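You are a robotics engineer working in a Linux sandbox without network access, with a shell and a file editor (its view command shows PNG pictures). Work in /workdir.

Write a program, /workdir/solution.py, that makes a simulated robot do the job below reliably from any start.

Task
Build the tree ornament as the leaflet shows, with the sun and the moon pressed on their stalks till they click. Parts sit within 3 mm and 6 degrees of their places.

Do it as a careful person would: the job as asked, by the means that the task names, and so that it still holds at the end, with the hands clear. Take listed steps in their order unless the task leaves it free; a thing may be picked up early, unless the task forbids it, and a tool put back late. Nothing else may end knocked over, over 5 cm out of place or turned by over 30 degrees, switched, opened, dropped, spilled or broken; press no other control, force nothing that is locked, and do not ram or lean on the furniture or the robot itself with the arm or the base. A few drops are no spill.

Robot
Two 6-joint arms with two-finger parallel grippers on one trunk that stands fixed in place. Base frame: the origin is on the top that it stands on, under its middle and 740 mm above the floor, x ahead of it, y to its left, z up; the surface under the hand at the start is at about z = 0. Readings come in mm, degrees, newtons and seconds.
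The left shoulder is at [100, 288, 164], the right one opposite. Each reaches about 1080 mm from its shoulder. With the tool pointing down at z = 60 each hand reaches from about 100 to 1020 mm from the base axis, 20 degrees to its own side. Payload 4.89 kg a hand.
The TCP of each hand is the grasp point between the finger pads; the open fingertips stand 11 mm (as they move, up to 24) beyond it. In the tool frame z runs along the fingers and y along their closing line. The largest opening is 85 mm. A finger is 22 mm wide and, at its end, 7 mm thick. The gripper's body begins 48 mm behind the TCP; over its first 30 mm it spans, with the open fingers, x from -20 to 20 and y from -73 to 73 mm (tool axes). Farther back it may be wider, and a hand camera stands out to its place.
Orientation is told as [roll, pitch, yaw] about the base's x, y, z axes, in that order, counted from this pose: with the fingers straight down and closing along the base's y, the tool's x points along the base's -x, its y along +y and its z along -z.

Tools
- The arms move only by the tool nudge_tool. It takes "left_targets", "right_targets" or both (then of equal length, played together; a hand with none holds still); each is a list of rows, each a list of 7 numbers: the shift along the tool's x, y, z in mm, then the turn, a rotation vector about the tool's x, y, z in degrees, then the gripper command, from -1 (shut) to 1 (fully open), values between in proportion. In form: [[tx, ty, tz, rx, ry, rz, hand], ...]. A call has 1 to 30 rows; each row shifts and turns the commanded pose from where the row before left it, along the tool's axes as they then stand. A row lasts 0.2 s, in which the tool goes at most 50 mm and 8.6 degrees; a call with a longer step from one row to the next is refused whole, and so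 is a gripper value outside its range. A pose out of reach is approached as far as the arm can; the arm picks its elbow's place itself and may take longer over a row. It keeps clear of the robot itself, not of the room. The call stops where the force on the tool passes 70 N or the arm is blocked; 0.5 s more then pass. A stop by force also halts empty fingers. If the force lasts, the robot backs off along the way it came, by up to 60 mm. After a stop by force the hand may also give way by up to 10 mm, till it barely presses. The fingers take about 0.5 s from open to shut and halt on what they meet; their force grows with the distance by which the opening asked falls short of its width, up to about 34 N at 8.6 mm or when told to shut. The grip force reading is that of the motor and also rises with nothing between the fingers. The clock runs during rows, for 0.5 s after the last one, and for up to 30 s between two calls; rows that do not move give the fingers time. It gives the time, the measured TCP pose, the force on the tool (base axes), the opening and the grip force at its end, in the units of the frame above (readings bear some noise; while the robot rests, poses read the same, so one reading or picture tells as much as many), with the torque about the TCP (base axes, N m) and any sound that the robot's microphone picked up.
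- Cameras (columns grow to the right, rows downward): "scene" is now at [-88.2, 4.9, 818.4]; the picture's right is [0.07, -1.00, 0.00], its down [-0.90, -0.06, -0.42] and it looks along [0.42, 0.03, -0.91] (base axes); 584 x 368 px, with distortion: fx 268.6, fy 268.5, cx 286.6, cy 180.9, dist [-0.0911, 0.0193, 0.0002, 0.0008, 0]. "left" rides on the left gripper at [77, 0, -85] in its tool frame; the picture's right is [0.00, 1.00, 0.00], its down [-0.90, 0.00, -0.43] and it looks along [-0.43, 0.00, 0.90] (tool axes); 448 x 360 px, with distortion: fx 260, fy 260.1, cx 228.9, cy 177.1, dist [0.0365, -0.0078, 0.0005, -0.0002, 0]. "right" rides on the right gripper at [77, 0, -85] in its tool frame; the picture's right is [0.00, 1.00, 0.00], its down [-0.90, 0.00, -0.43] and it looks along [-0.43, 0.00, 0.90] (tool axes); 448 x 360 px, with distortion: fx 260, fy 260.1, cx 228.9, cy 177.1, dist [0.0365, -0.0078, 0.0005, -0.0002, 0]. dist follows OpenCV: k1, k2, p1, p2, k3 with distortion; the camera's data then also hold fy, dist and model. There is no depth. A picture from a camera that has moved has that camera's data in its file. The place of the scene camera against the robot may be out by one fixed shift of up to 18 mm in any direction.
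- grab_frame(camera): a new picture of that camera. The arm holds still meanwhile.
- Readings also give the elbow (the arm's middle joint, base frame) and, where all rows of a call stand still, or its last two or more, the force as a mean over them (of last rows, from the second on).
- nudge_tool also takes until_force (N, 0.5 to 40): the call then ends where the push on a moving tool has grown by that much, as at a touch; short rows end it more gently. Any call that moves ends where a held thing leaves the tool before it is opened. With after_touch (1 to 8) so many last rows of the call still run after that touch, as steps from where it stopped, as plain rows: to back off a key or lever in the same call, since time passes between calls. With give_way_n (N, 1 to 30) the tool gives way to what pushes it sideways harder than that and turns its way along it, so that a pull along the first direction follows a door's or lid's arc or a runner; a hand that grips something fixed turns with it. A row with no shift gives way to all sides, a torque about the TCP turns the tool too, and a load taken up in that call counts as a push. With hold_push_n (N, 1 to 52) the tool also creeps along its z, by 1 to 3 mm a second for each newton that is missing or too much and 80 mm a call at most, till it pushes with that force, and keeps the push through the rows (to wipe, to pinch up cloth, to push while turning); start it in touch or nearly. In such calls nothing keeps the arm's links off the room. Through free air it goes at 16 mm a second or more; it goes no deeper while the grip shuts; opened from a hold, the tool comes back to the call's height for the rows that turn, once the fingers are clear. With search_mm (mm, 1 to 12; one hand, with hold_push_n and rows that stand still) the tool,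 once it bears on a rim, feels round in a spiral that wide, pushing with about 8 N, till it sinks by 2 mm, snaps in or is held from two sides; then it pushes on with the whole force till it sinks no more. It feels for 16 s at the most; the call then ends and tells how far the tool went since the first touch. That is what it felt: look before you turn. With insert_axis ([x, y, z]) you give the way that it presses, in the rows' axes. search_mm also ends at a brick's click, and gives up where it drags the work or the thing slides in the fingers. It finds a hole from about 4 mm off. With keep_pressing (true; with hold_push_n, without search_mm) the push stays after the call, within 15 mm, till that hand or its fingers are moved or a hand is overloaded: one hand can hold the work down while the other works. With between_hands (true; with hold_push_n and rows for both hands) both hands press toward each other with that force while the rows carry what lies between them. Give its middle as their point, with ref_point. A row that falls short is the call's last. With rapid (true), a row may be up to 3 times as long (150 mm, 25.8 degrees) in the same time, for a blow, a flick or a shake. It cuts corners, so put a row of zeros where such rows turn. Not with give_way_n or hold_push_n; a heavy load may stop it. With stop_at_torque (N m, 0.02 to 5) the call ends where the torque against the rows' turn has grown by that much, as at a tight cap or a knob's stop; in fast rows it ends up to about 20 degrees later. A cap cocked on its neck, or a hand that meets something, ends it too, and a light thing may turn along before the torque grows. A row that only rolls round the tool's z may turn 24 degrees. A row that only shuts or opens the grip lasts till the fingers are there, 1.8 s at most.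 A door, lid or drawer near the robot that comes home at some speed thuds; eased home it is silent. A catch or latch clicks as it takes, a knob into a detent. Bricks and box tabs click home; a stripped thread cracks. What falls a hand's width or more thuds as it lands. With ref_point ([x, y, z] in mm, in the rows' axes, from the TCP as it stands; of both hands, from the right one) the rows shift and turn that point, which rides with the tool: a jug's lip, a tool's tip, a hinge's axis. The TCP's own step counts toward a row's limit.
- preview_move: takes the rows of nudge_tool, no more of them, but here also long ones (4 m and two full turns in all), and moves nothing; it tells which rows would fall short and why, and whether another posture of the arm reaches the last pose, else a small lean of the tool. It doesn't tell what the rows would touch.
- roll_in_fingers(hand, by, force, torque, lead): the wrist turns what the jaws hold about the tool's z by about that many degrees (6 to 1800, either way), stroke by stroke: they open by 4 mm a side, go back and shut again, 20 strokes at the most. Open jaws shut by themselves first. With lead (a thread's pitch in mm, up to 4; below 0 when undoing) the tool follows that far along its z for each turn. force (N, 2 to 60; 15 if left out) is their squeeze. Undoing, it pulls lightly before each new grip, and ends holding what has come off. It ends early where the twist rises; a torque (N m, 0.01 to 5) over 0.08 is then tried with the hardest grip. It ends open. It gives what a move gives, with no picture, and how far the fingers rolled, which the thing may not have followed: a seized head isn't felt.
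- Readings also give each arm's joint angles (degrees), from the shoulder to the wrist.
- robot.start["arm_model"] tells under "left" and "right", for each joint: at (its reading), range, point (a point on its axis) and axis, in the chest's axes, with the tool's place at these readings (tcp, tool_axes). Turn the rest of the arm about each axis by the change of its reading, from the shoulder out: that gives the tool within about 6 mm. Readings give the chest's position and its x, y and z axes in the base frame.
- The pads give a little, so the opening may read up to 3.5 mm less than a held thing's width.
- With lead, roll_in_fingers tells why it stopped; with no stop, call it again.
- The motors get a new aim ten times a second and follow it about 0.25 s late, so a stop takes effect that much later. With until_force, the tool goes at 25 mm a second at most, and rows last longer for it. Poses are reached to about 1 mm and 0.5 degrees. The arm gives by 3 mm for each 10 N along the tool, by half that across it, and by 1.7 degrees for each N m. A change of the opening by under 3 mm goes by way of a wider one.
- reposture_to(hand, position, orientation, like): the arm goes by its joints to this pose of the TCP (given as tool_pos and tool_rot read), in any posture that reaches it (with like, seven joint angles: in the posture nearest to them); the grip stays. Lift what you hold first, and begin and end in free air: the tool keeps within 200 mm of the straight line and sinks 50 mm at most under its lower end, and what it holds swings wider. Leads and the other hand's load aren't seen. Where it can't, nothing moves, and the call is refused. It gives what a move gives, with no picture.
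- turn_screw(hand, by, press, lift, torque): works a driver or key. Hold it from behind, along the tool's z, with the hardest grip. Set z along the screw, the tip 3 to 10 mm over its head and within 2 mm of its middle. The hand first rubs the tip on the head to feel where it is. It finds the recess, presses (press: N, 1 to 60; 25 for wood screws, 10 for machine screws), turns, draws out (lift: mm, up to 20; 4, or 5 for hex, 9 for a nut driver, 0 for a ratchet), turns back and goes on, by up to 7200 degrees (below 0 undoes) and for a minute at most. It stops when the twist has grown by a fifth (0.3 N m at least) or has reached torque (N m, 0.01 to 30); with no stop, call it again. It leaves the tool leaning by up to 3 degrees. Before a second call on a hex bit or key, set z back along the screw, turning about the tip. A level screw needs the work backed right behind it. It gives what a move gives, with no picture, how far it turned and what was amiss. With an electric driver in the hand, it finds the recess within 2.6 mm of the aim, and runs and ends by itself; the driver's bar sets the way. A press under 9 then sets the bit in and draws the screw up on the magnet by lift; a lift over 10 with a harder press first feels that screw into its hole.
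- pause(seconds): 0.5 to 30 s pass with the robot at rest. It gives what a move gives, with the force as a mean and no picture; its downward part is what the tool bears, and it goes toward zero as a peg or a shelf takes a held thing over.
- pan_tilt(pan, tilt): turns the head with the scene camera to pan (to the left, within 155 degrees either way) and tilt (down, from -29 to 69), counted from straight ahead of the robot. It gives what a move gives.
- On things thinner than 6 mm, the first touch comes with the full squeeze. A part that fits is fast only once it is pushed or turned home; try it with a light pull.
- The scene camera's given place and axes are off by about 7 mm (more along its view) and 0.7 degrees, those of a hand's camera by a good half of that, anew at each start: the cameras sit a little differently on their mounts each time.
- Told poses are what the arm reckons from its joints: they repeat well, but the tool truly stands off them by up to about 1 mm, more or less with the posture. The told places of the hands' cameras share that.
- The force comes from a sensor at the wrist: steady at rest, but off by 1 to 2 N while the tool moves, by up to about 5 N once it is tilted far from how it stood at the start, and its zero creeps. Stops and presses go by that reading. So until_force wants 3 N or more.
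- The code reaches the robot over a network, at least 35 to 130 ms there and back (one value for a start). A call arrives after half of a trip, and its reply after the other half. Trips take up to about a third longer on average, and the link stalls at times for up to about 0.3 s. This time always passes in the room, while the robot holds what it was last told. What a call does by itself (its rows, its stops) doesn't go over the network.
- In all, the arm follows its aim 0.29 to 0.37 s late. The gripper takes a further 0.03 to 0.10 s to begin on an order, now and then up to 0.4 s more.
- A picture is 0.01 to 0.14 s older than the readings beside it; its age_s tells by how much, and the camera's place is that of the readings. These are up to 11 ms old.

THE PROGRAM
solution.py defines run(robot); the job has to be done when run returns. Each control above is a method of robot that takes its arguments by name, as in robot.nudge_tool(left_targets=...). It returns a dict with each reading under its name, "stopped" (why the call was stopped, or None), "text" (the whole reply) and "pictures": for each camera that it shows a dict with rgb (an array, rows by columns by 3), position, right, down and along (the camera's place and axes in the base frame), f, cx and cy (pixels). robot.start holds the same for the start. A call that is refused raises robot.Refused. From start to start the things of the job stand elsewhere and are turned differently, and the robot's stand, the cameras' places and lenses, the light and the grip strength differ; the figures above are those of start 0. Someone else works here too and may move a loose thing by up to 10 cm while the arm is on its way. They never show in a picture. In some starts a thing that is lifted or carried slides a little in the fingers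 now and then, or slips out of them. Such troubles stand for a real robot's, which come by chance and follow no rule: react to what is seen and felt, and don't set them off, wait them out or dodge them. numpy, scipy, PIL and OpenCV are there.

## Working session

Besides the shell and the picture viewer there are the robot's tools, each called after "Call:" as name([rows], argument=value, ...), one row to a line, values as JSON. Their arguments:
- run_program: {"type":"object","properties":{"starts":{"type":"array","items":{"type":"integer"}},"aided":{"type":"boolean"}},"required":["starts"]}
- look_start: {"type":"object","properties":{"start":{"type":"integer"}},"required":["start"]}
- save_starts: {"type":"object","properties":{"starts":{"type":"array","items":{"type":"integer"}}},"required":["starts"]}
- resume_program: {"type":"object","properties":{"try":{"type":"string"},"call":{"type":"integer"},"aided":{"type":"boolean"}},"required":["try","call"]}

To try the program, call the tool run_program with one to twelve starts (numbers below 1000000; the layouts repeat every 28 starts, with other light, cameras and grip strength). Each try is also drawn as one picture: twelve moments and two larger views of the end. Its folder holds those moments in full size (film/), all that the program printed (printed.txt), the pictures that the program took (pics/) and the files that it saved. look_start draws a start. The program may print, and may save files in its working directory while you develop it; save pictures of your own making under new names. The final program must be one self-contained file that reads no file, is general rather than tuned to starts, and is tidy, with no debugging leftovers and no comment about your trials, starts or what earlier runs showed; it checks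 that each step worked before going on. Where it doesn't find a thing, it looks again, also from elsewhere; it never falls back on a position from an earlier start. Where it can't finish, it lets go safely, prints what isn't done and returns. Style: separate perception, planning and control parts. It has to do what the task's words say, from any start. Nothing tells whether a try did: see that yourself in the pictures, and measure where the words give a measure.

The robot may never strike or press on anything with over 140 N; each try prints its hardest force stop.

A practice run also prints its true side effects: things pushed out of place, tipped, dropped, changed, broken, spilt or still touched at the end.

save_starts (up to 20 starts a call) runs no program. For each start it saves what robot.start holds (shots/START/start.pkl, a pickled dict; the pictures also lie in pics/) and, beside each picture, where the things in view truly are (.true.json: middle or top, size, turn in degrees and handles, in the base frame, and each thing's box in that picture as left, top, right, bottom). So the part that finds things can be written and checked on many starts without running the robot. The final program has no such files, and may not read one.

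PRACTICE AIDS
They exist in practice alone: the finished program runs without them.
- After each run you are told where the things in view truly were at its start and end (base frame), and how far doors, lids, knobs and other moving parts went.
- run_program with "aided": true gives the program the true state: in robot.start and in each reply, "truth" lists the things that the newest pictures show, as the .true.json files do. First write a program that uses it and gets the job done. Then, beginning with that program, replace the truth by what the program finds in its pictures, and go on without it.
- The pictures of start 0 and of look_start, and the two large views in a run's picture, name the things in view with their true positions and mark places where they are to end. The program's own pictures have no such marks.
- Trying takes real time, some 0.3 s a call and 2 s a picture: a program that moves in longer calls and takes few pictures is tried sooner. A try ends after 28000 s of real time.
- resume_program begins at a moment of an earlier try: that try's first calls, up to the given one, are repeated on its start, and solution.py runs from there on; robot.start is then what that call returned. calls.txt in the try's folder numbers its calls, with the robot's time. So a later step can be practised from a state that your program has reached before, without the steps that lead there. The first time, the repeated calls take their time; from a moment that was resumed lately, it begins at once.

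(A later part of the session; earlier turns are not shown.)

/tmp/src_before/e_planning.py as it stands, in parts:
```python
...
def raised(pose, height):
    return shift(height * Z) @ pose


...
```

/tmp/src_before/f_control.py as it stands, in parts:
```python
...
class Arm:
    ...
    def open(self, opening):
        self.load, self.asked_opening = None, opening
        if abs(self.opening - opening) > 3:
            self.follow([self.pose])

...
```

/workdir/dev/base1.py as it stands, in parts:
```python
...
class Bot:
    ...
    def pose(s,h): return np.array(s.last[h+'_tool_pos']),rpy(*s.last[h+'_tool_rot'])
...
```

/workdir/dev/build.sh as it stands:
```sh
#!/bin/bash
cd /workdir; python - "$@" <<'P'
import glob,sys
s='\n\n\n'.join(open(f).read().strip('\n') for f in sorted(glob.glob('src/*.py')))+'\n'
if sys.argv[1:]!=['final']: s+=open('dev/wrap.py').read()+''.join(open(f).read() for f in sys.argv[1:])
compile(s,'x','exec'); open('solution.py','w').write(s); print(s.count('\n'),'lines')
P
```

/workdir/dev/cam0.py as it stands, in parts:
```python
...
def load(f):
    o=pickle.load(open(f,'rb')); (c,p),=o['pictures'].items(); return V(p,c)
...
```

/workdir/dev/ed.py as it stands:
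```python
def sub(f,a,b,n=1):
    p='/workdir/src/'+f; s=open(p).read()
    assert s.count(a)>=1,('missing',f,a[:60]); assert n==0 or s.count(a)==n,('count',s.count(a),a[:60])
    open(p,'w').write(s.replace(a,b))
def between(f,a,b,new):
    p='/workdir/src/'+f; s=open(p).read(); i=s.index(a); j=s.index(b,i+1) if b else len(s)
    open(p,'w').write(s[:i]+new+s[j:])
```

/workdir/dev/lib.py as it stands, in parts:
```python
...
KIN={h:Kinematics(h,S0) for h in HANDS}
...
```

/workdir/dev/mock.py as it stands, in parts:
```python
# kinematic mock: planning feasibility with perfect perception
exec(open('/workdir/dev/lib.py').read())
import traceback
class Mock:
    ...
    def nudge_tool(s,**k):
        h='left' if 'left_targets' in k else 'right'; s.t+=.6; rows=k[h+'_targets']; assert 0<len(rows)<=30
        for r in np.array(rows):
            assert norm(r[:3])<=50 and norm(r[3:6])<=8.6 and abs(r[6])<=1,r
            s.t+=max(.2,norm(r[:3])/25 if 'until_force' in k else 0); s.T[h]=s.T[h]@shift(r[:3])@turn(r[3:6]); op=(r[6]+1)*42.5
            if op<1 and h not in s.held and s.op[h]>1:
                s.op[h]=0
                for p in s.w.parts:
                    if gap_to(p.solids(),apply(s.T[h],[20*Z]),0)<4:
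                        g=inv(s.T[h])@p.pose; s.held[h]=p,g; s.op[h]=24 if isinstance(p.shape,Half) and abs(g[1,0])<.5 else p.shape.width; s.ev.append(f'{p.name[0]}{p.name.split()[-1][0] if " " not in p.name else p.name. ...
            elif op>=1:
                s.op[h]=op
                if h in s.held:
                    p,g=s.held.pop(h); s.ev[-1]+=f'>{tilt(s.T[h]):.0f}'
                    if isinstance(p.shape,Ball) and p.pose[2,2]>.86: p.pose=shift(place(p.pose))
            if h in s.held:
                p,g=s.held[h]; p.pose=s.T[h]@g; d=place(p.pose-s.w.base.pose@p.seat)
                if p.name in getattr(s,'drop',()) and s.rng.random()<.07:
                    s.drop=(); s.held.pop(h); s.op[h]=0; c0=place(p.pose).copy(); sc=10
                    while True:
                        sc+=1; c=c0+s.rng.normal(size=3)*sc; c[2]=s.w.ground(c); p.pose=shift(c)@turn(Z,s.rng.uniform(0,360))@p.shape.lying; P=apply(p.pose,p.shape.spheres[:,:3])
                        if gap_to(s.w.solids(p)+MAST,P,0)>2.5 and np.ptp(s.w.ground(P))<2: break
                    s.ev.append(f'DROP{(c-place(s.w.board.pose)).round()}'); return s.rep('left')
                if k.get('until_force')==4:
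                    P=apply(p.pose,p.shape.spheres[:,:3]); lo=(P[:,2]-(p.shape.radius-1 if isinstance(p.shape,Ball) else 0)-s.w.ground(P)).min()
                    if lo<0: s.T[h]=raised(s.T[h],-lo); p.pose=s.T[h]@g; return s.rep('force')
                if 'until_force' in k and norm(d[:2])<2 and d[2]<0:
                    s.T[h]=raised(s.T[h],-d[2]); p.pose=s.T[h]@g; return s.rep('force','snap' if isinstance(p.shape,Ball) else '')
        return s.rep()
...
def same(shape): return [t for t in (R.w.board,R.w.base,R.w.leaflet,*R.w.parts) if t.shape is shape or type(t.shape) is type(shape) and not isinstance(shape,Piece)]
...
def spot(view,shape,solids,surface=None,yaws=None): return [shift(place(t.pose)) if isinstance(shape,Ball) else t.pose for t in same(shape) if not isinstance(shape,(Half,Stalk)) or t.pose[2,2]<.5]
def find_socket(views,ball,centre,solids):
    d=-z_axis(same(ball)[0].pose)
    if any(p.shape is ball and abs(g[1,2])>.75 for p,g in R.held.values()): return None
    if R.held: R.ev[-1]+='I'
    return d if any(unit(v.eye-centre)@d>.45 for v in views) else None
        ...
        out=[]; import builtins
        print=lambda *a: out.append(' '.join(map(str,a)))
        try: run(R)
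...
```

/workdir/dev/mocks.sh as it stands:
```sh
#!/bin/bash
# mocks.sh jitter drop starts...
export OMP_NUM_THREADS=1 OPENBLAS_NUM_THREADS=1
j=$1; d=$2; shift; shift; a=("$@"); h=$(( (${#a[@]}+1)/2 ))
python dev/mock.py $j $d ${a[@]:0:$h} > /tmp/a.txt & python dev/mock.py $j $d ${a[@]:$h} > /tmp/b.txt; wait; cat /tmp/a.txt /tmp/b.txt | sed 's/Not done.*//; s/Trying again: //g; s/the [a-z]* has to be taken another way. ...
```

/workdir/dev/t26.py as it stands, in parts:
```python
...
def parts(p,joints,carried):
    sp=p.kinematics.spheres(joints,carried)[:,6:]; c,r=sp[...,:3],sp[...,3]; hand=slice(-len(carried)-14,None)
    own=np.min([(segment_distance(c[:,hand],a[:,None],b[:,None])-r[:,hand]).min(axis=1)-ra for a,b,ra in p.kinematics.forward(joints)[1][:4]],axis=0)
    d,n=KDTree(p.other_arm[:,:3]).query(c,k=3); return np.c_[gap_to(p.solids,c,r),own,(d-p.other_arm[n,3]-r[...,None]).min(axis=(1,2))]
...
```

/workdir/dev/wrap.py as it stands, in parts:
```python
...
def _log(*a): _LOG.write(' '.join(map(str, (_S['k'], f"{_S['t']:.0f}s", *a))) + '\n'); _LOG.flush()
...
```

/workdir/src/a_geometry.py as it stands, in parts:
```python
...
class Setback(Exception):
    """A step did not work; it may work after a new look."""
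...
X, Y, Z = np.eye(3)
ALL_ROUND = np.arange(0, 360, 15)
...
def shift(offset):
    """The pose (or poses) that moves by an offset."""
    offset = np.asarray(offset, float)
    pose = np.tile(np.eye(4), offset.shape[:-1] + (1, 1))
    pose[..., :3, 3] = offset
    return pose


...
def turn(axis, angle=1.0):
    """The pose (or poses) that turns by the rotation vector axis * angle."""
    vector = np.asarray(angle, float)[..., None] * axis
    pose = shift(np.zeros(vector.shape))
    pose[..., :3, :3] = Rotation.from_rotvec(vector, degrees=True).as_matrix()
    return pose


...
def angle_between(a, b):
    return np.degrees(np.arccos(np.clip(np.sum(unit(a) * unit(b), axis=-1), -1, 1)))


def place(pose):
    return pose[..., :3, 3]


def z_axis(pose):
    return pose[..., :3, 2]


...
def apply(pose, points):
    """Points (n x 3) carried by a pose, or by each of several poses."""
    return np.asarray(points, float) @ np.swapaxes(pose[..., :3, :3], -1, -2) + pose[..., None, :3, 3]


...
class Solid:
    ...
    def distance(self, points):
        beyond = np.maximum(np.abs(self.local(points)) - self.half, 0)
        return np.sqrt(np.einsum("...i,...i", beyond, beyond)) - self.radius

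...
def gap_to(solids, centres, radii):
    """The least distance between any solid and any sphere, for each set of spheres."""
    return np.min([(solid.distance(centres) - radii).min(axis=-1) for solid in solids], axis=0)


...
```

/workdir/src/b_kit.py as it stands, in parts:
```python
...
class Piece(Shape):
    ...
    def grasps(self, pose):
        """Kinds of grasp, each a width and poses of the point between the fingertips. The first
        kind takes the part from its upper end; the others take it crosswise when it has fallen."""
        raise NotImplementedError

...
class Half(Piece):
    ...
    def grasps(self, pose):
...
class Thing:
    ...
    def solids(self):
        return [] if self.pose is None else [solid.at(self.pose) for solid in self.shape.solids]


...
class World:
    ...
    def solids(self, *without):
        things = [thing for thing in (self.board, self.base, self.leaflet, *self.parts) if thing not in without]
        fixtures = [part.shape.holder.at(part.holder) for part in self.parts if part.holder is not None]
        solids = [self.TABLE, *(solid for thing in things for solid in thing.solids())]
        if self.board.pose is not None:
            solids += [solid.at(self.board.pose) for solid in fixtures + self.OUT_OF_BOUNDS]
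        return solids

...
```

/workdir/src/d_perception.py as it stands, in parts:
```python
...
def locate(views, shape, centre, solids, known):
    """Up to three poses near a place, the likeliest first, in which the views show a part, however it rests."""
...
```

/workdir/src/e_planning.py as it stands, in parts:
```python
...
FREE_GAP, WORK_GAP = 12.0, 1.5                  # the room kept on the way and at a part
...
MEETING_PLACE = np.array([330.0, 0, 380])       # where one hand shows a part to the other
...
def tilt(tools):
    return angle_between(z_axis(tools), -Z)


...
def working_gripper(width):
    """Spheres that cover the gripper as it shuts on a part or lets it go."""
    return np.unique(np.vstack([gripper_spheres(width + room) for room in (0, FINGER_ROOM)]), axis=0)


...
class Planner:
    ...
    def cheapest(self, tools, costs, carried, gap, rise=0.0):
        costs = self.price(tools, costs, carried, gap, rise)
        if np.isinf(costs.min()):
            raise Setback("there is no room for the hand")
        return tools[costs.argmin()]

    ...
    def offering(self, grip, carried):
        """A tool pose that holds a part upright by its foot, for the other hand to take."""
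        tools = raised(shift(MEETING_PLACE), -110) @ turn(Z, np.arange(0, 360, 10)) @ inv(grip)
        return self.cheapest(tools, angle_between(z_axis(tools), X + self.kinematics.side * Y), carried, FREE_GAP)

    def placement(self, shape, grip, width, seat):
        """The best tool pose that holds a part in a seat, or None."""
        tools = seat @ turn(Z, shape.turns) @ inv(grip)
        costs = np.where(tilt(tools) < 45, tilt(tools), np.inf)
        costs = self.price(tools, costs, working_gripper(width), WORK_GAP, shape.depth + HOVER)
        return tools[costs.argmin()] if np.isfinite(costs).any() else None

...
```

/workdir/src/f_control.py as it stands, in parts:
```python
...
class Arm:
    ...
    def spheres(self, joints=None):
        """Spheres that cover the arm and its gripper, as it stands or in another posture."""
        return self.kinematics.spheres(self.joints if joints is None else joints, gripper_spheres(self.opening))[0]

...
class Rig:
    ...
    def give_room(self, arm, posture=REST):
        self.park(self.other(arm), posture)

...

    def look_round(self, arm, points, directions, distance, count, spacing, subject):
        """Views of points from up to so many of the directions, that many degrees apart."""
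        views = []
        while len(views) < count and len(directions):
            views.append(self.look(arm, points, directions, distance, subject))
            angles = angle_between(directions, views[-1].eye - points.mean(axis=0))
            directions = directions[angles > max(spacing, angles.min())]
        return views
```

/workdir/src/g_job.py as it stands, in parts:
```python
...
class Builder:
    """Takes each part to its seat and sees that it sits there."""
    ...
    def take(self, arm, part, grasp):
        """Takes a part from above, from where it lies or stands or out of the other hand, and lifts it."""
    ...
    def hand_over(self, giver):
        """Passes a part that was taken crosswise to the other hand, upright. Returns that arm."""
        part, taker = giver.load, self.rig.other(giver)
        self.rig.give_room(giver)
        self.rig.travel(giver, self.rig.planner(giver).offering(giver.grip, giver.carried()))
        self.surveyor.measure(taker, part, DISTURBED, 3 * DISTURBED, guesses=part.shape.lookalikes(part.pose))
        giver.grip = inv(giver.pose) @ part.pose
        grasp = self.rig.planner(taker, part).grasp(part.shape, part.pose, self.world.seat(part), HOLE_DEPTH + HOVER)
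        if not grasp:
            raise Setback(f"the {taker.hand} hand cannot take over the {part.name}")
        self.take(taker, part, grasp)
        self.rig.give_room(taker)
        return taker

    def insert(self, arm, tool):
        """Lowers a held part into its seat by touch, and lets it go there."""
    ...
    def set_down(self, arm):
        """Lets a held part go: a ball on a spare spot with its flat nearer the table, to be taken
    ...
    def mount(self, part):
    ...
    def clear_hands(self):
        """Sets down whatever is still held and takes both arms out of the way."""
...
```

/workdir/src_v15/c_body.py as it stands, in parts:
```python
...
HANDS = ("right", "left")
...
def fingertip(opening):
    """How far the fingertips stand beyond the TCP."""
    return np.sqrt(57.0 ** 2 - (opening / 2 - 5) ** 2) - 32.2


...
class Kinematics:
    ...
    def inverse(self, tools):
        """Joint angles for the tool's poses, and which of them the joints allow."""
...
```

```bash
cd /workdir && python - <<'E'
import sys; sys.path.insert(0,'/workdir/dev')
from ed import *
sub('f_control.py','\n\n\n\n    def look_round','\n\n    def look_round')
sub('g_job.py','''        if not grasp:
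            raise Setback(f"the {taker.hand}''','''        if not grasp:
            self.rig.give_room(giver)
            self.set_down(giver)
            raise Setback(f"the {taker.hand}''')
f='dev/mock.py'; s=open(f).read()
s=s.replace("                s.op[h]=0\n","                was=s.op[h]; s.op[h]=0\n",1).replace("24 if isinstance(p.shape,Half) and abs(g[1,0])<.5 else p.shape.width","was-8").replace("[20*Z]),0)<4","[(fingertip(was-8)-3)*Z]),0)<4")
s=s.replace("def find_socket(","def locate(views,shape,centre,solids,known): return [t.pose for t in same(shape) if t.pose[2,2]<.5]\ndef find_socket(")
s=s.replace("{h[0]}{tilt(s.T[h]):.0f}'); break","{h[0]}{tilt(s.T[h]):.0f}'+(f'w{was-8:.0f}' if abs(was-8-p.shape.width)>1 else '')); break")
open(f,'w').write(s)
E
dev/mocks.sh 0 - 19 5 20 8 3 15 2 7
```

```text
19 sim 480 cpu 24 pics 68 mm:l20>20 ss:r9>9
5 sim 454 cpu 17 pics 65 mm:l15>15
20 sim 472 cpu 22 pics 68 mm:r8>8 ss:l5>5
8 sim 434 cpu 16 pics 65 mm:r3>3 ss:l19>19
3 sim 456 cpu 15 pics 65 mm:r7>7
15 sim 455 cpu 16 pics 65 mm:r11>11 ss:r8>8
2 sim 488 cpu 18 pics 72 ss:l4>60 ss:l10I>33 
7 sim 498 cpu 32 pics 72 mm:r55>24 mm:r48I>40 tr:r10>10 
```

```bash
cd /workdir && timeout 570 dev/mocks.sh 0 r 0 1 4 6 9 10 11 12 13 14 16 17 18 21 22 23
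```

```text
0 sim 461 cpu 16 pics 70 ss:l3 DROP[102.  53.  14.] the fingers did not shut on the sun.
1 sim 101 cpu 3 pics 17 ss:l0 DROP[-40. 266.  14.] the short stalk slipped out of the fingers. there is no room for the hand. Giving up: the short stalk could not be seated. 
4 sim 510 cpu 26 pics 85 rr:r0 DROP[  11. -122.   40.] the right resin half slipped out of the fingers. no hand can get at the right resin half. Giving up: the right resin half could not be seated. 
6 sim 487 cpu 28 pics 84 rr:r0 DROP[ 167. -278.    0.] the right resin half slipped out of the fingers. no hand can get at the right resin half. Giving up: the right resin half could not be seated. 
9 sim 138 cpu 4 pics 22 ls:r0 DROP[ -49. -317.   14.] ls:r5>5 the long stalk slipped out of the fingers. there is no room for the hand. Giving up: the long stalk could not be seated. 
10 sim 494 cpu 20 pics 72 mm:r58>36 mm:l35I>26 
11 sim 556 cpu 22 pics 88 mm:r9>9 ss:l6>6 rw:l0 DROP[ 34. 243.  14.] rw:l0w24 rw:r0>90>0 the fingers did not shut on the right wooden half.
12 sim 108 cpu 3 pics 17 ss:l0 DROP[ -4. 319.  14.] the short stalk slipped out of the fingers. there is no room for the hand. Giving up: the short stalk could not be seated. 
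13 sim 101 cpu 3 pics 17 ss:l0 DROP[-21. 301.  14.] ss:l5>5 the short stalk slipped out of the fingers. there is no room for the hand. Giving up: the short stalk could not be seated. 
14 sim 165 cpu 43 pics 33 ss:l12 DROP[-18. 259.  14.] the short stalk slipped out of the fingers. no hand can get at the short stalk. Giving up: the short stalk could not be seated. 
16 sim 671 cpu 31 pics 92 tr:r10 DROP[ -93. -154.   16.] the teal resin half slipped out of the fingers. the fingers did not shut on the teal resin half. Giving up: the teal resin half could not be seated. 
17 sim 314 cpu 19 pics 60 mm:r0I>0 sw:l0 DROP[-211.  256.    0.] the short wooden half slipped out of the fingers. no hand can get at the short wooden half. Giving up: the short wooden half could not be seated. 
18 sim 495 cpu 20 pics 75 mm:l7>7 lr:r0 DROP[-178. -171.    0.] lr:r0w24 lr:l0>90>0 the left resin half slipped out of the fingers.
21 sim 625 cpu 21 pics 88 mm:l8>8 ss:r19>60 ss:r20>36 ss:r25I>25 sw:l0 DROP[-35.   6.  40.] sw:r0w24 sw:l0>90>0 tr:r10>10  the short wooden half slipped out of the fingers.
22 sim 472 cpu 17 pics 70 mm:l13>13 tr:r10>10 rr:r0 DROP[  31. -257.   14.] rr:l0w24>0 the right resin half slipped out of the fingers. there is no room for the hand. Giving up: the right resin half could not be seated. 
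23 sim 536 cpu 17 pics 80 mm:r63 DROP[ -40. -383.    0.] mm:r16I>16 ss:l40>60 ss:l11I>21 the moon slipped out of the fingers. /workdir/src/f_control.py:46: UserWarning: Gimbal lock detected. Setting third angle to zero since it is not possible to uniquely determine all angles.
  reply = self.robot.nudge_tool(**{f"{self.hand}_targets": rows[first:first + self.MOST_ROWS]}, **options)
/workdir/src/f_control.py:46: UserWarning: Gimbal lock detected. Setting third angle to zero since it is not possible to uniquely determine all angles.
  reply = self.robot.nudge_tool(**{f"{self.hand}_targets": rows[first:first + self.MOST_ROWS]}, **options)
```

```bash
cd /workdir && python - <<'E'
f='dev/mock.py'; s=open(f).read()
s=s.replace("print=lambda *a: out.append(' '.join(map(str,a)))","print=lambda *a: out.append(' '.join(map(str,a))+('@'+'.'.join(f.name for f in traceback.extract_tb(sys.exc_info()[2])[2:]) if 'there is no' in a[0] else ''))")
s=s.replace("import traceback","import traceback,warnings; warnings.simplefilter('ignore')")
open(f,'w').write(s)
E
sed -i 's/s\/Trying again: \/\/g;/s\/Trying again: \/\/g; s\/the [a-z ]* slipped out of the fingers.\/\/; s\/Giving up.*\/FAIL\/;/' dev/mocks.sh; timeout 570 dev/mocks.sh 0 r 1 9 12 22
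```

```text
1 sim 101 cpu 4 pics 17 ss:l0 DROP[-40. 266.  14.]  there is no room for the hand.@hand_over.offering.cheapest FAIL
9 sim 138 cpu 4 pics 22 ls:r0 DROP[ -49. -317.   14.] ls:r5>5  there is no room for the hand.@hand_over.offering.cheapest FAIL
12 sim 108 cpu 4 pics 17 ss:l0 DROP[ -4. 319.  14.]  there is no room for the hand.@hand_over.offering.cheapest FAIL
22 sim 471 cpu 19 pics 70 mm:l12>12 tr:r10>10 rr:r0 DROP[  31. -257.   14.] rr:l0w24>0  there is no room for the hand.@hand_over.offering.cheapest FAIL
```

```bash
cd /workdir && python - <<'E'
import sys; sys.path.insert(0,'/workdir/dev')
from ed import *
between('e_planning.py','    def offering(','    def placement(','''    def offering(self, grip, carried):
        """A tool pose that holds a part crosswise and about upright, for the other hand to take."""
        tools = raised(shift(MEETING_PLACE), -110) @ turn(Z, ALL_ROUND) @ inv(grip)
        tools = np.vstack([tools @ turn(Z, spin) for spin in (0, -12, 12)])
        costs = angle_between(z_axis(tools), X + self.kinematics.side * Y) + angle_between(z_axis(tools @ grip), Z)
        return self.cheapest(tools, costs, carried, FREE_GAP)

''')
E
cat > dev/t37.py <<'E'
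# recovery feasibility from the real dropped poses
import sys; A=sys.argv[1:]; __name__='x'
exec(open('/workdir/dev/mock.py').read())
import builtins
for d in sorted(glob.glob('runs/017*'))[int(A[0])::2]:
    n=int(d.split('start')[1]); L=pickle.load(open(d+'/located.dat','rb'))
    for o in pickle.load(open(d+'/drop.dat','rb')):
        i=o['i']; key=f'{n}:{i}'
        if len(A)>1 and key not in A: continue
        R=Mock(n); b=Builder(R); w=b.world; p=L[i]; p=shift(o['t']['centre']-apply(p,[w.parts[i].shape.middle])[0])@p
        if abs(angle_between(z_axis(p),Z)-o['t']['tilt'])>10: continue
        for k in range(i): R.w.parts[k].pose=R.w.base.pose@R.w.parts[k].seat
        R.w.parts[i].pose=p
        for x,y in zip((w.board,w.base,w.leaflet,*w.parts),(R.w.board,R.w.base,R.w.leaflet,*R.w.parts)): x.pose=y.pose.copy()
        b.surveyor.sure_of_kit=True; w.parts[i].stands_in=None; b.ATTEMPTS=2; out=[]
        print=lambda *a: out.append(' '.join(map(str,a))[14:]+('@'+'.'.join(f.name for f in traceback.extract_tb(sys.exc_info()[2])[2:]) if 'there is no' in a[0] else ''))
        try: b.mount(w.parts[i]); r='ok'
        except Setback: r='FAIL'
        builtins.print(key,o['t']['tilt'],r,*R.ev,*dict.fromkeys(out),flush=True)
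E
export OMP_NUM_THREADS=1; timeout 570 python dev/t37.py 0 > /tmp/a.txt 2>&1 & timeout 570 python dev/t37.py 1 >/tmp/b.txt 2>&1; wait; cat /tmp/a.txt /tmp/b.txt
```

```text
0:0 90 ok ss:r2 ss:l5>90>12
0:4 90 FAIL no hand can get at the short wooden half.
0:7 90 FAIL no hand can get at the teal resin half.
0:8 105 ok lr:l17w24 lr:r0>90>0
0:9 0 ok rr:r0>0
11:1 90 ok ls:r0 ls:l2>90>12
11:5 90 FAIL no hand can get at the right wooden half.
11:6 89 ok lw:l12w24 lw:r0>90>0
11:7 74 FAIL no hand can get at the teal resin half.
11:8 0 ok lr:l0>0
11:9 0 FAIL rr:r1 there is no clear way for the arm.@deliver.insert.travel.route
13:0 90 ok ss:l1 ss:r0>90>0
13:1 89 ok ls:r10 ls:l12>90>0
13:4 82 ok sw:l9w24 sw:r12>90>0
13:5 73 FAIL no hand can get at the right wooden half.
13:6 74 FAIL no hand can get at the left wooden half.
13:7 0 ok tr:r11>10
13:8 105 FAIL no hand can get at the left resin half.
13:9 90 FAIL no hand can get at the right resin half.
6:0 90 ok ss:r2 ss:l0>90>0
6:1 100 ok ls:r41 ls:l12>90>0
6:5 121 ok rw:r31w24 rw:l0>90>0
6:6 88 ok lw:l14w24 lw:r0>90>0
6:8 37 ok lr:r38>0
6:9 92 FAIL no hand can get at the right resin half.
1:1 0 ok ls:r0>0
1:4 90 ok sw:l1w24 sw:r12>90>0
1:5 108 ok rw:l3w24 rw:r12>105>0
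1:6 116 ok lw:l25w24 lw:r0>90>0
1:7 74 FAIL no hand can get at the teal resin half.
1:8 113 FAIL lr:l23w66 there is no clear way for the arm.@hand_over.travel.route
1:9 0 FAIL rr:r0 there is no clear way for the arm.@deliver.insert.travel.route
12:1 90 ok ls:r8 ls:l23>90>12
12:5 79 FAIL no hand can get at the right wooden half.
12:6 88 ok lw:l13w24 lw:r0>90>0
12:7 101 ok tr:r11w24 tr:l2>90>10
12:8 86 FAIL no hand can get at the left resin half.
12:9 0 ok rr:r0>0
18:4 90 ok sw:l0w24 sw:r0>90>0
18:5 114 ok rw:l24w24 rw:r0>90>0
18:6 97 FAIL no hand can get at the left wooden half.
18:7 107 FAIL no hand can get at the teal resin half.
18:8 0 ok lr:l1>0
18:9 0 ok rr:r1>0
```

```bash
cd /workdir && cat > dev/t38.py <<'E'
import sys; A=sys.argv[1:]; __name__='x'
exec(open('/workdir/dev/mock.py').read())
for d in sorted(glob.glob('runs/017*')):
    n=int(d.split('start')[1]); L=pickle.load(open(d+'/located.dat','rb'))
    for o in pickle.load(open(d+'/drop.dat','rb')):
        i=o['i']; key=f'{n}:{i}'
        if key not in A: continue
        R=Mock(n); w=R.w; part=w.parts[i]; p=L[i]; p=shift(o['t']['centre']-apply(p,[part.shape.middle])[0])@p
        for k in range(i): w.parts[k].pose=w.base.pose@w.parts[k].seat
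        S=w.solids(part); out=[]
        for width,tips in part.shape.grasps(p):
            tools = tips[(tilt(tips) < 70) & (np.abs(tips[:, 2, 1]) < 0.65)] @ shift(-fingertip(width) * Z)
            if not len(tools): continue
            g=working_gripper(width); C=apply(tools,g[:,:3]); D=np.array([s.distance(C)-g[:,3] for s in S]); m=D.min(axis=(0,2)); k=m.argmax(); a,b=np.unravel_index(D[:,k].argmin(),D[:,k].shape)
            out.append(f"w{width:.0f} {m[k]:.1f} sph{g[b].round()} sol{(place(S[a].pose-w.board.pose)).round()} ik{[int(KIN[h].inverse(tools[k])[1][0]) for h in HANDS]}")
        print(key,(o['t']['centre']-place(w.board.pose)).round(),f'pen {gap_to(S,apply(p,part.shape.spheres[:,:3]),3):.0f}',*out,sep=' | ')
E
export OMP_NUM_THREADS=1; python dev/t38.py 0:4 0:7 11:5 11:7 11:9 13:5 13:6 13:8 13:9 6:9 1:7 1:8 1:9 12:5 12:8 18:6 18:7 | sed 's/\. / /g; s/  */ /g'
```

```text
0:4 | [11 86 43.] | pen -1 | w24 1.4 sph[ 79 0 -97 24.] sol[ 42 48 176.] ik[1, 1] | w56 -0.2 sph[ 8 -32 17 4.] sol[-16 0 28.] ik[1, 1]
0:7 | [10 8 43.] | pen -3 | w24 -1.6 sph[ 8 16 21 4.] sol[-16 0 28.] ik[1, 1] | w56 -8.3 sph[ -7 50 -32 12.] sol[-18 95 104.] ik[1, 1]
1:7 | [ -36 -186 28.] | pen -3 | w24 -7.5 sph[-5 23 12 8.] sol[0 0 7.] ik[1, 0] | w56 -10.0 sph[ -7 50 -32 12.] sol[-16 0 28.] ik[1, 1]
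1:8 | [-25 156 40.] | pen -3 | w24 -2.4 sph[ 8 16 21 4.] sol[-18 95 74.] ik[1, 1] | w66 12.4 sph[ -8 -37 14 4.] sol[-16 0 28.] ik[1, 1]
1:9 | [ -7 -102 98.] | pen -3 | w6 6.4 sph[ 0 11 22 4.] sol[-18 -95 124.] ik[1, 1] | w6 -7.5 sph[ 5 -14 13 8.] sol[-18 -95 74.] ik[0, 0]
11:5 | [ 78 152 19.] | pen 0 | w24 0.4 sph[-5 23 12 8.] sol[-16 0 28.] ik[1, 1] | w66 -7.5 sph[-5 40 5 8.] sol[33 0 28.] ik[1, 1]
11:7 | [ -36 -186 28.] | pen -3 | w24 -7.5 sph[-5 19 12 8.] sol[ -90 -210 22.] ik[0, 1] | w56 -4.0 sph[ 5 -39 6 8.] sol[-16 0 28.] ik[0, 1]
11:9 | [ -3 -103 98.] | pen -3 | w6 9.9 sph[ 8 -11 22 4.] sol[-18 -95 124.] ik[1, 1] | w6 2.9 sph[-8 11 22 4.] sol[-16 0 28.] ik[1, 1]
12:5 | [-159 -25 14.] | pen 0 | w24 4.1 sph[ -8 -16 21 4.] sol[-285 30 -50.] ik[1, 1] | w66 4.4 sph[ -8 -37 14 4.] sol[-285 30 -50.] ik[1, 1]
12:8 | [ 21 101 47.] | pen -0 | w24 -2.7 sph[ -7 -25 -26 12.] sol[-26 0 87.] ik[1, 1] | w66 -7.2 sph[ 5 40 -4 8.] sol[42 48 97.] ik[1, 1]
13:5 | [ 50 220 36.] | pen -2 | w24 -2.4 sph[ -7 38 -28 12.] sol[100 210 62.] ik[1, 1] | w66 -12.5 sph[ 7 -59 -37 12.] sol[100 210 93.] ik[1, 1]
13:6 | [ 11 150 42.] | pen -0 | w24 1.4 sph[ -5 -23 12 8.] sol[ 5 210 22.] ik[1, 0] | w66 -7.5 sph[ -5 -44 -6 8.] sol[ 5 210 22.] ik[1, 0]
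13:8 | [ 88 -84 34.] | pen -3 | w24 5.9 sph[ 7 57 -71 12.] sol[ 100 -210 111.] ik[1, 1] | w66 -6.0 sph[ -7 57 -49 12.] sol[ 100 -210 48.] ik[1, 1]
13:9 | [ -9 -32 43.] | pen -3 | w24 -2.4 sph[ 0 0 -70 22.] sol[-18 -95 104.] ik[0, 1] | w66 -17.8 sph[ 0 0 -70 22.] sol[-18 -95 124.] ik[1, 1]
18:6 | [-57 158 33.] | pen -1 | w24 0.8 sph[-5 23 12 8.] sol[ 5 210 22.] ik[1, 0] | w66 -2.4 sph[ -8 -41 12 4.] sol[0 0 7.] ik[1, 0]
18:7 | [ -42 -231 36.] | pen -1 | w6 -4.9 sph[ -5 -14 4 8.] sol[ -40 -295 22.] ik[1, 0] | w6 -2.0 sph[ -7 47 -56 12.] sol[ 5 -210 111.] ik[1, 1]
6:9 | [ 38 -243 24.] | pen -3 | w24 -3.9 sph[ -5 -23 12 8.] sol[ 100 -210 22.] ik[1, 1] | w66 -7.5 sph[ -5 -44 3 8.] sol[ 100 -210 22.] ik[1, 1]
```

```bash
cd /workdir && cat > dev/x_drop.py <<'E'

# ---- experiment: let parts go on purpose to practise the recovery ----
def _run(robot):
    b=Builder(robot); w=b.world; Builder.ATTEMPTS=5
    rng=np.random.default_rng(7+int(abs(robot.start['pictures']['scene']['f']*1e4+robot.start['pictures']['scene']['cx']*1e3)))
    todo={w.parts[i] for i in (rng.integers(0,2),rng.integers(2,4) if rng.random()<.4 else 4,rng.integers(4,7),rng.integers(7,10))}; plain=robot.nudge_tool
    def nudge(**k):
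        h='left' if 'left_targets' in k else 'right'; arm=b.rig.arms[HANDS.index(h)]; rows=np.array(k[h+'_targets'])
        if arm.load in todo and len(k)==1 and len(rows)>4 and rng.random()<(.25 if len(rows)==6 else 1):
            todo.remove(arm.load); n=int(rng.integers(2,min(len(rows),22)+1)); op=2*(arm.load_width+6)/85-1
            rows=np.vstack([rows[:n+2],np.zeros((2,7))])[:n+2]; rows[n:,6]=op; _log('DROP',arm.load.name,n)
            plain(**{h+'_targets':rows.tolist()}); up=(Z@arm.pose[:3,:3]*15).tolist()
            return plain(**{h+'_targets':[[*up,0,0,0,op]]*2+[[0]*6+[-1]]*2})
        return plain(**k)
    robot.nudge_tool=nudge
    for part in w.parts:
        try: b.mount(part)
        except Setback as e:
            print('FAILED',e); b.clear_hands()
            if part in w.parts[:2]: break
    b.clear_hands()
E
dev/build.sh dev/x_drop.py
```

```text
1687 lines
```

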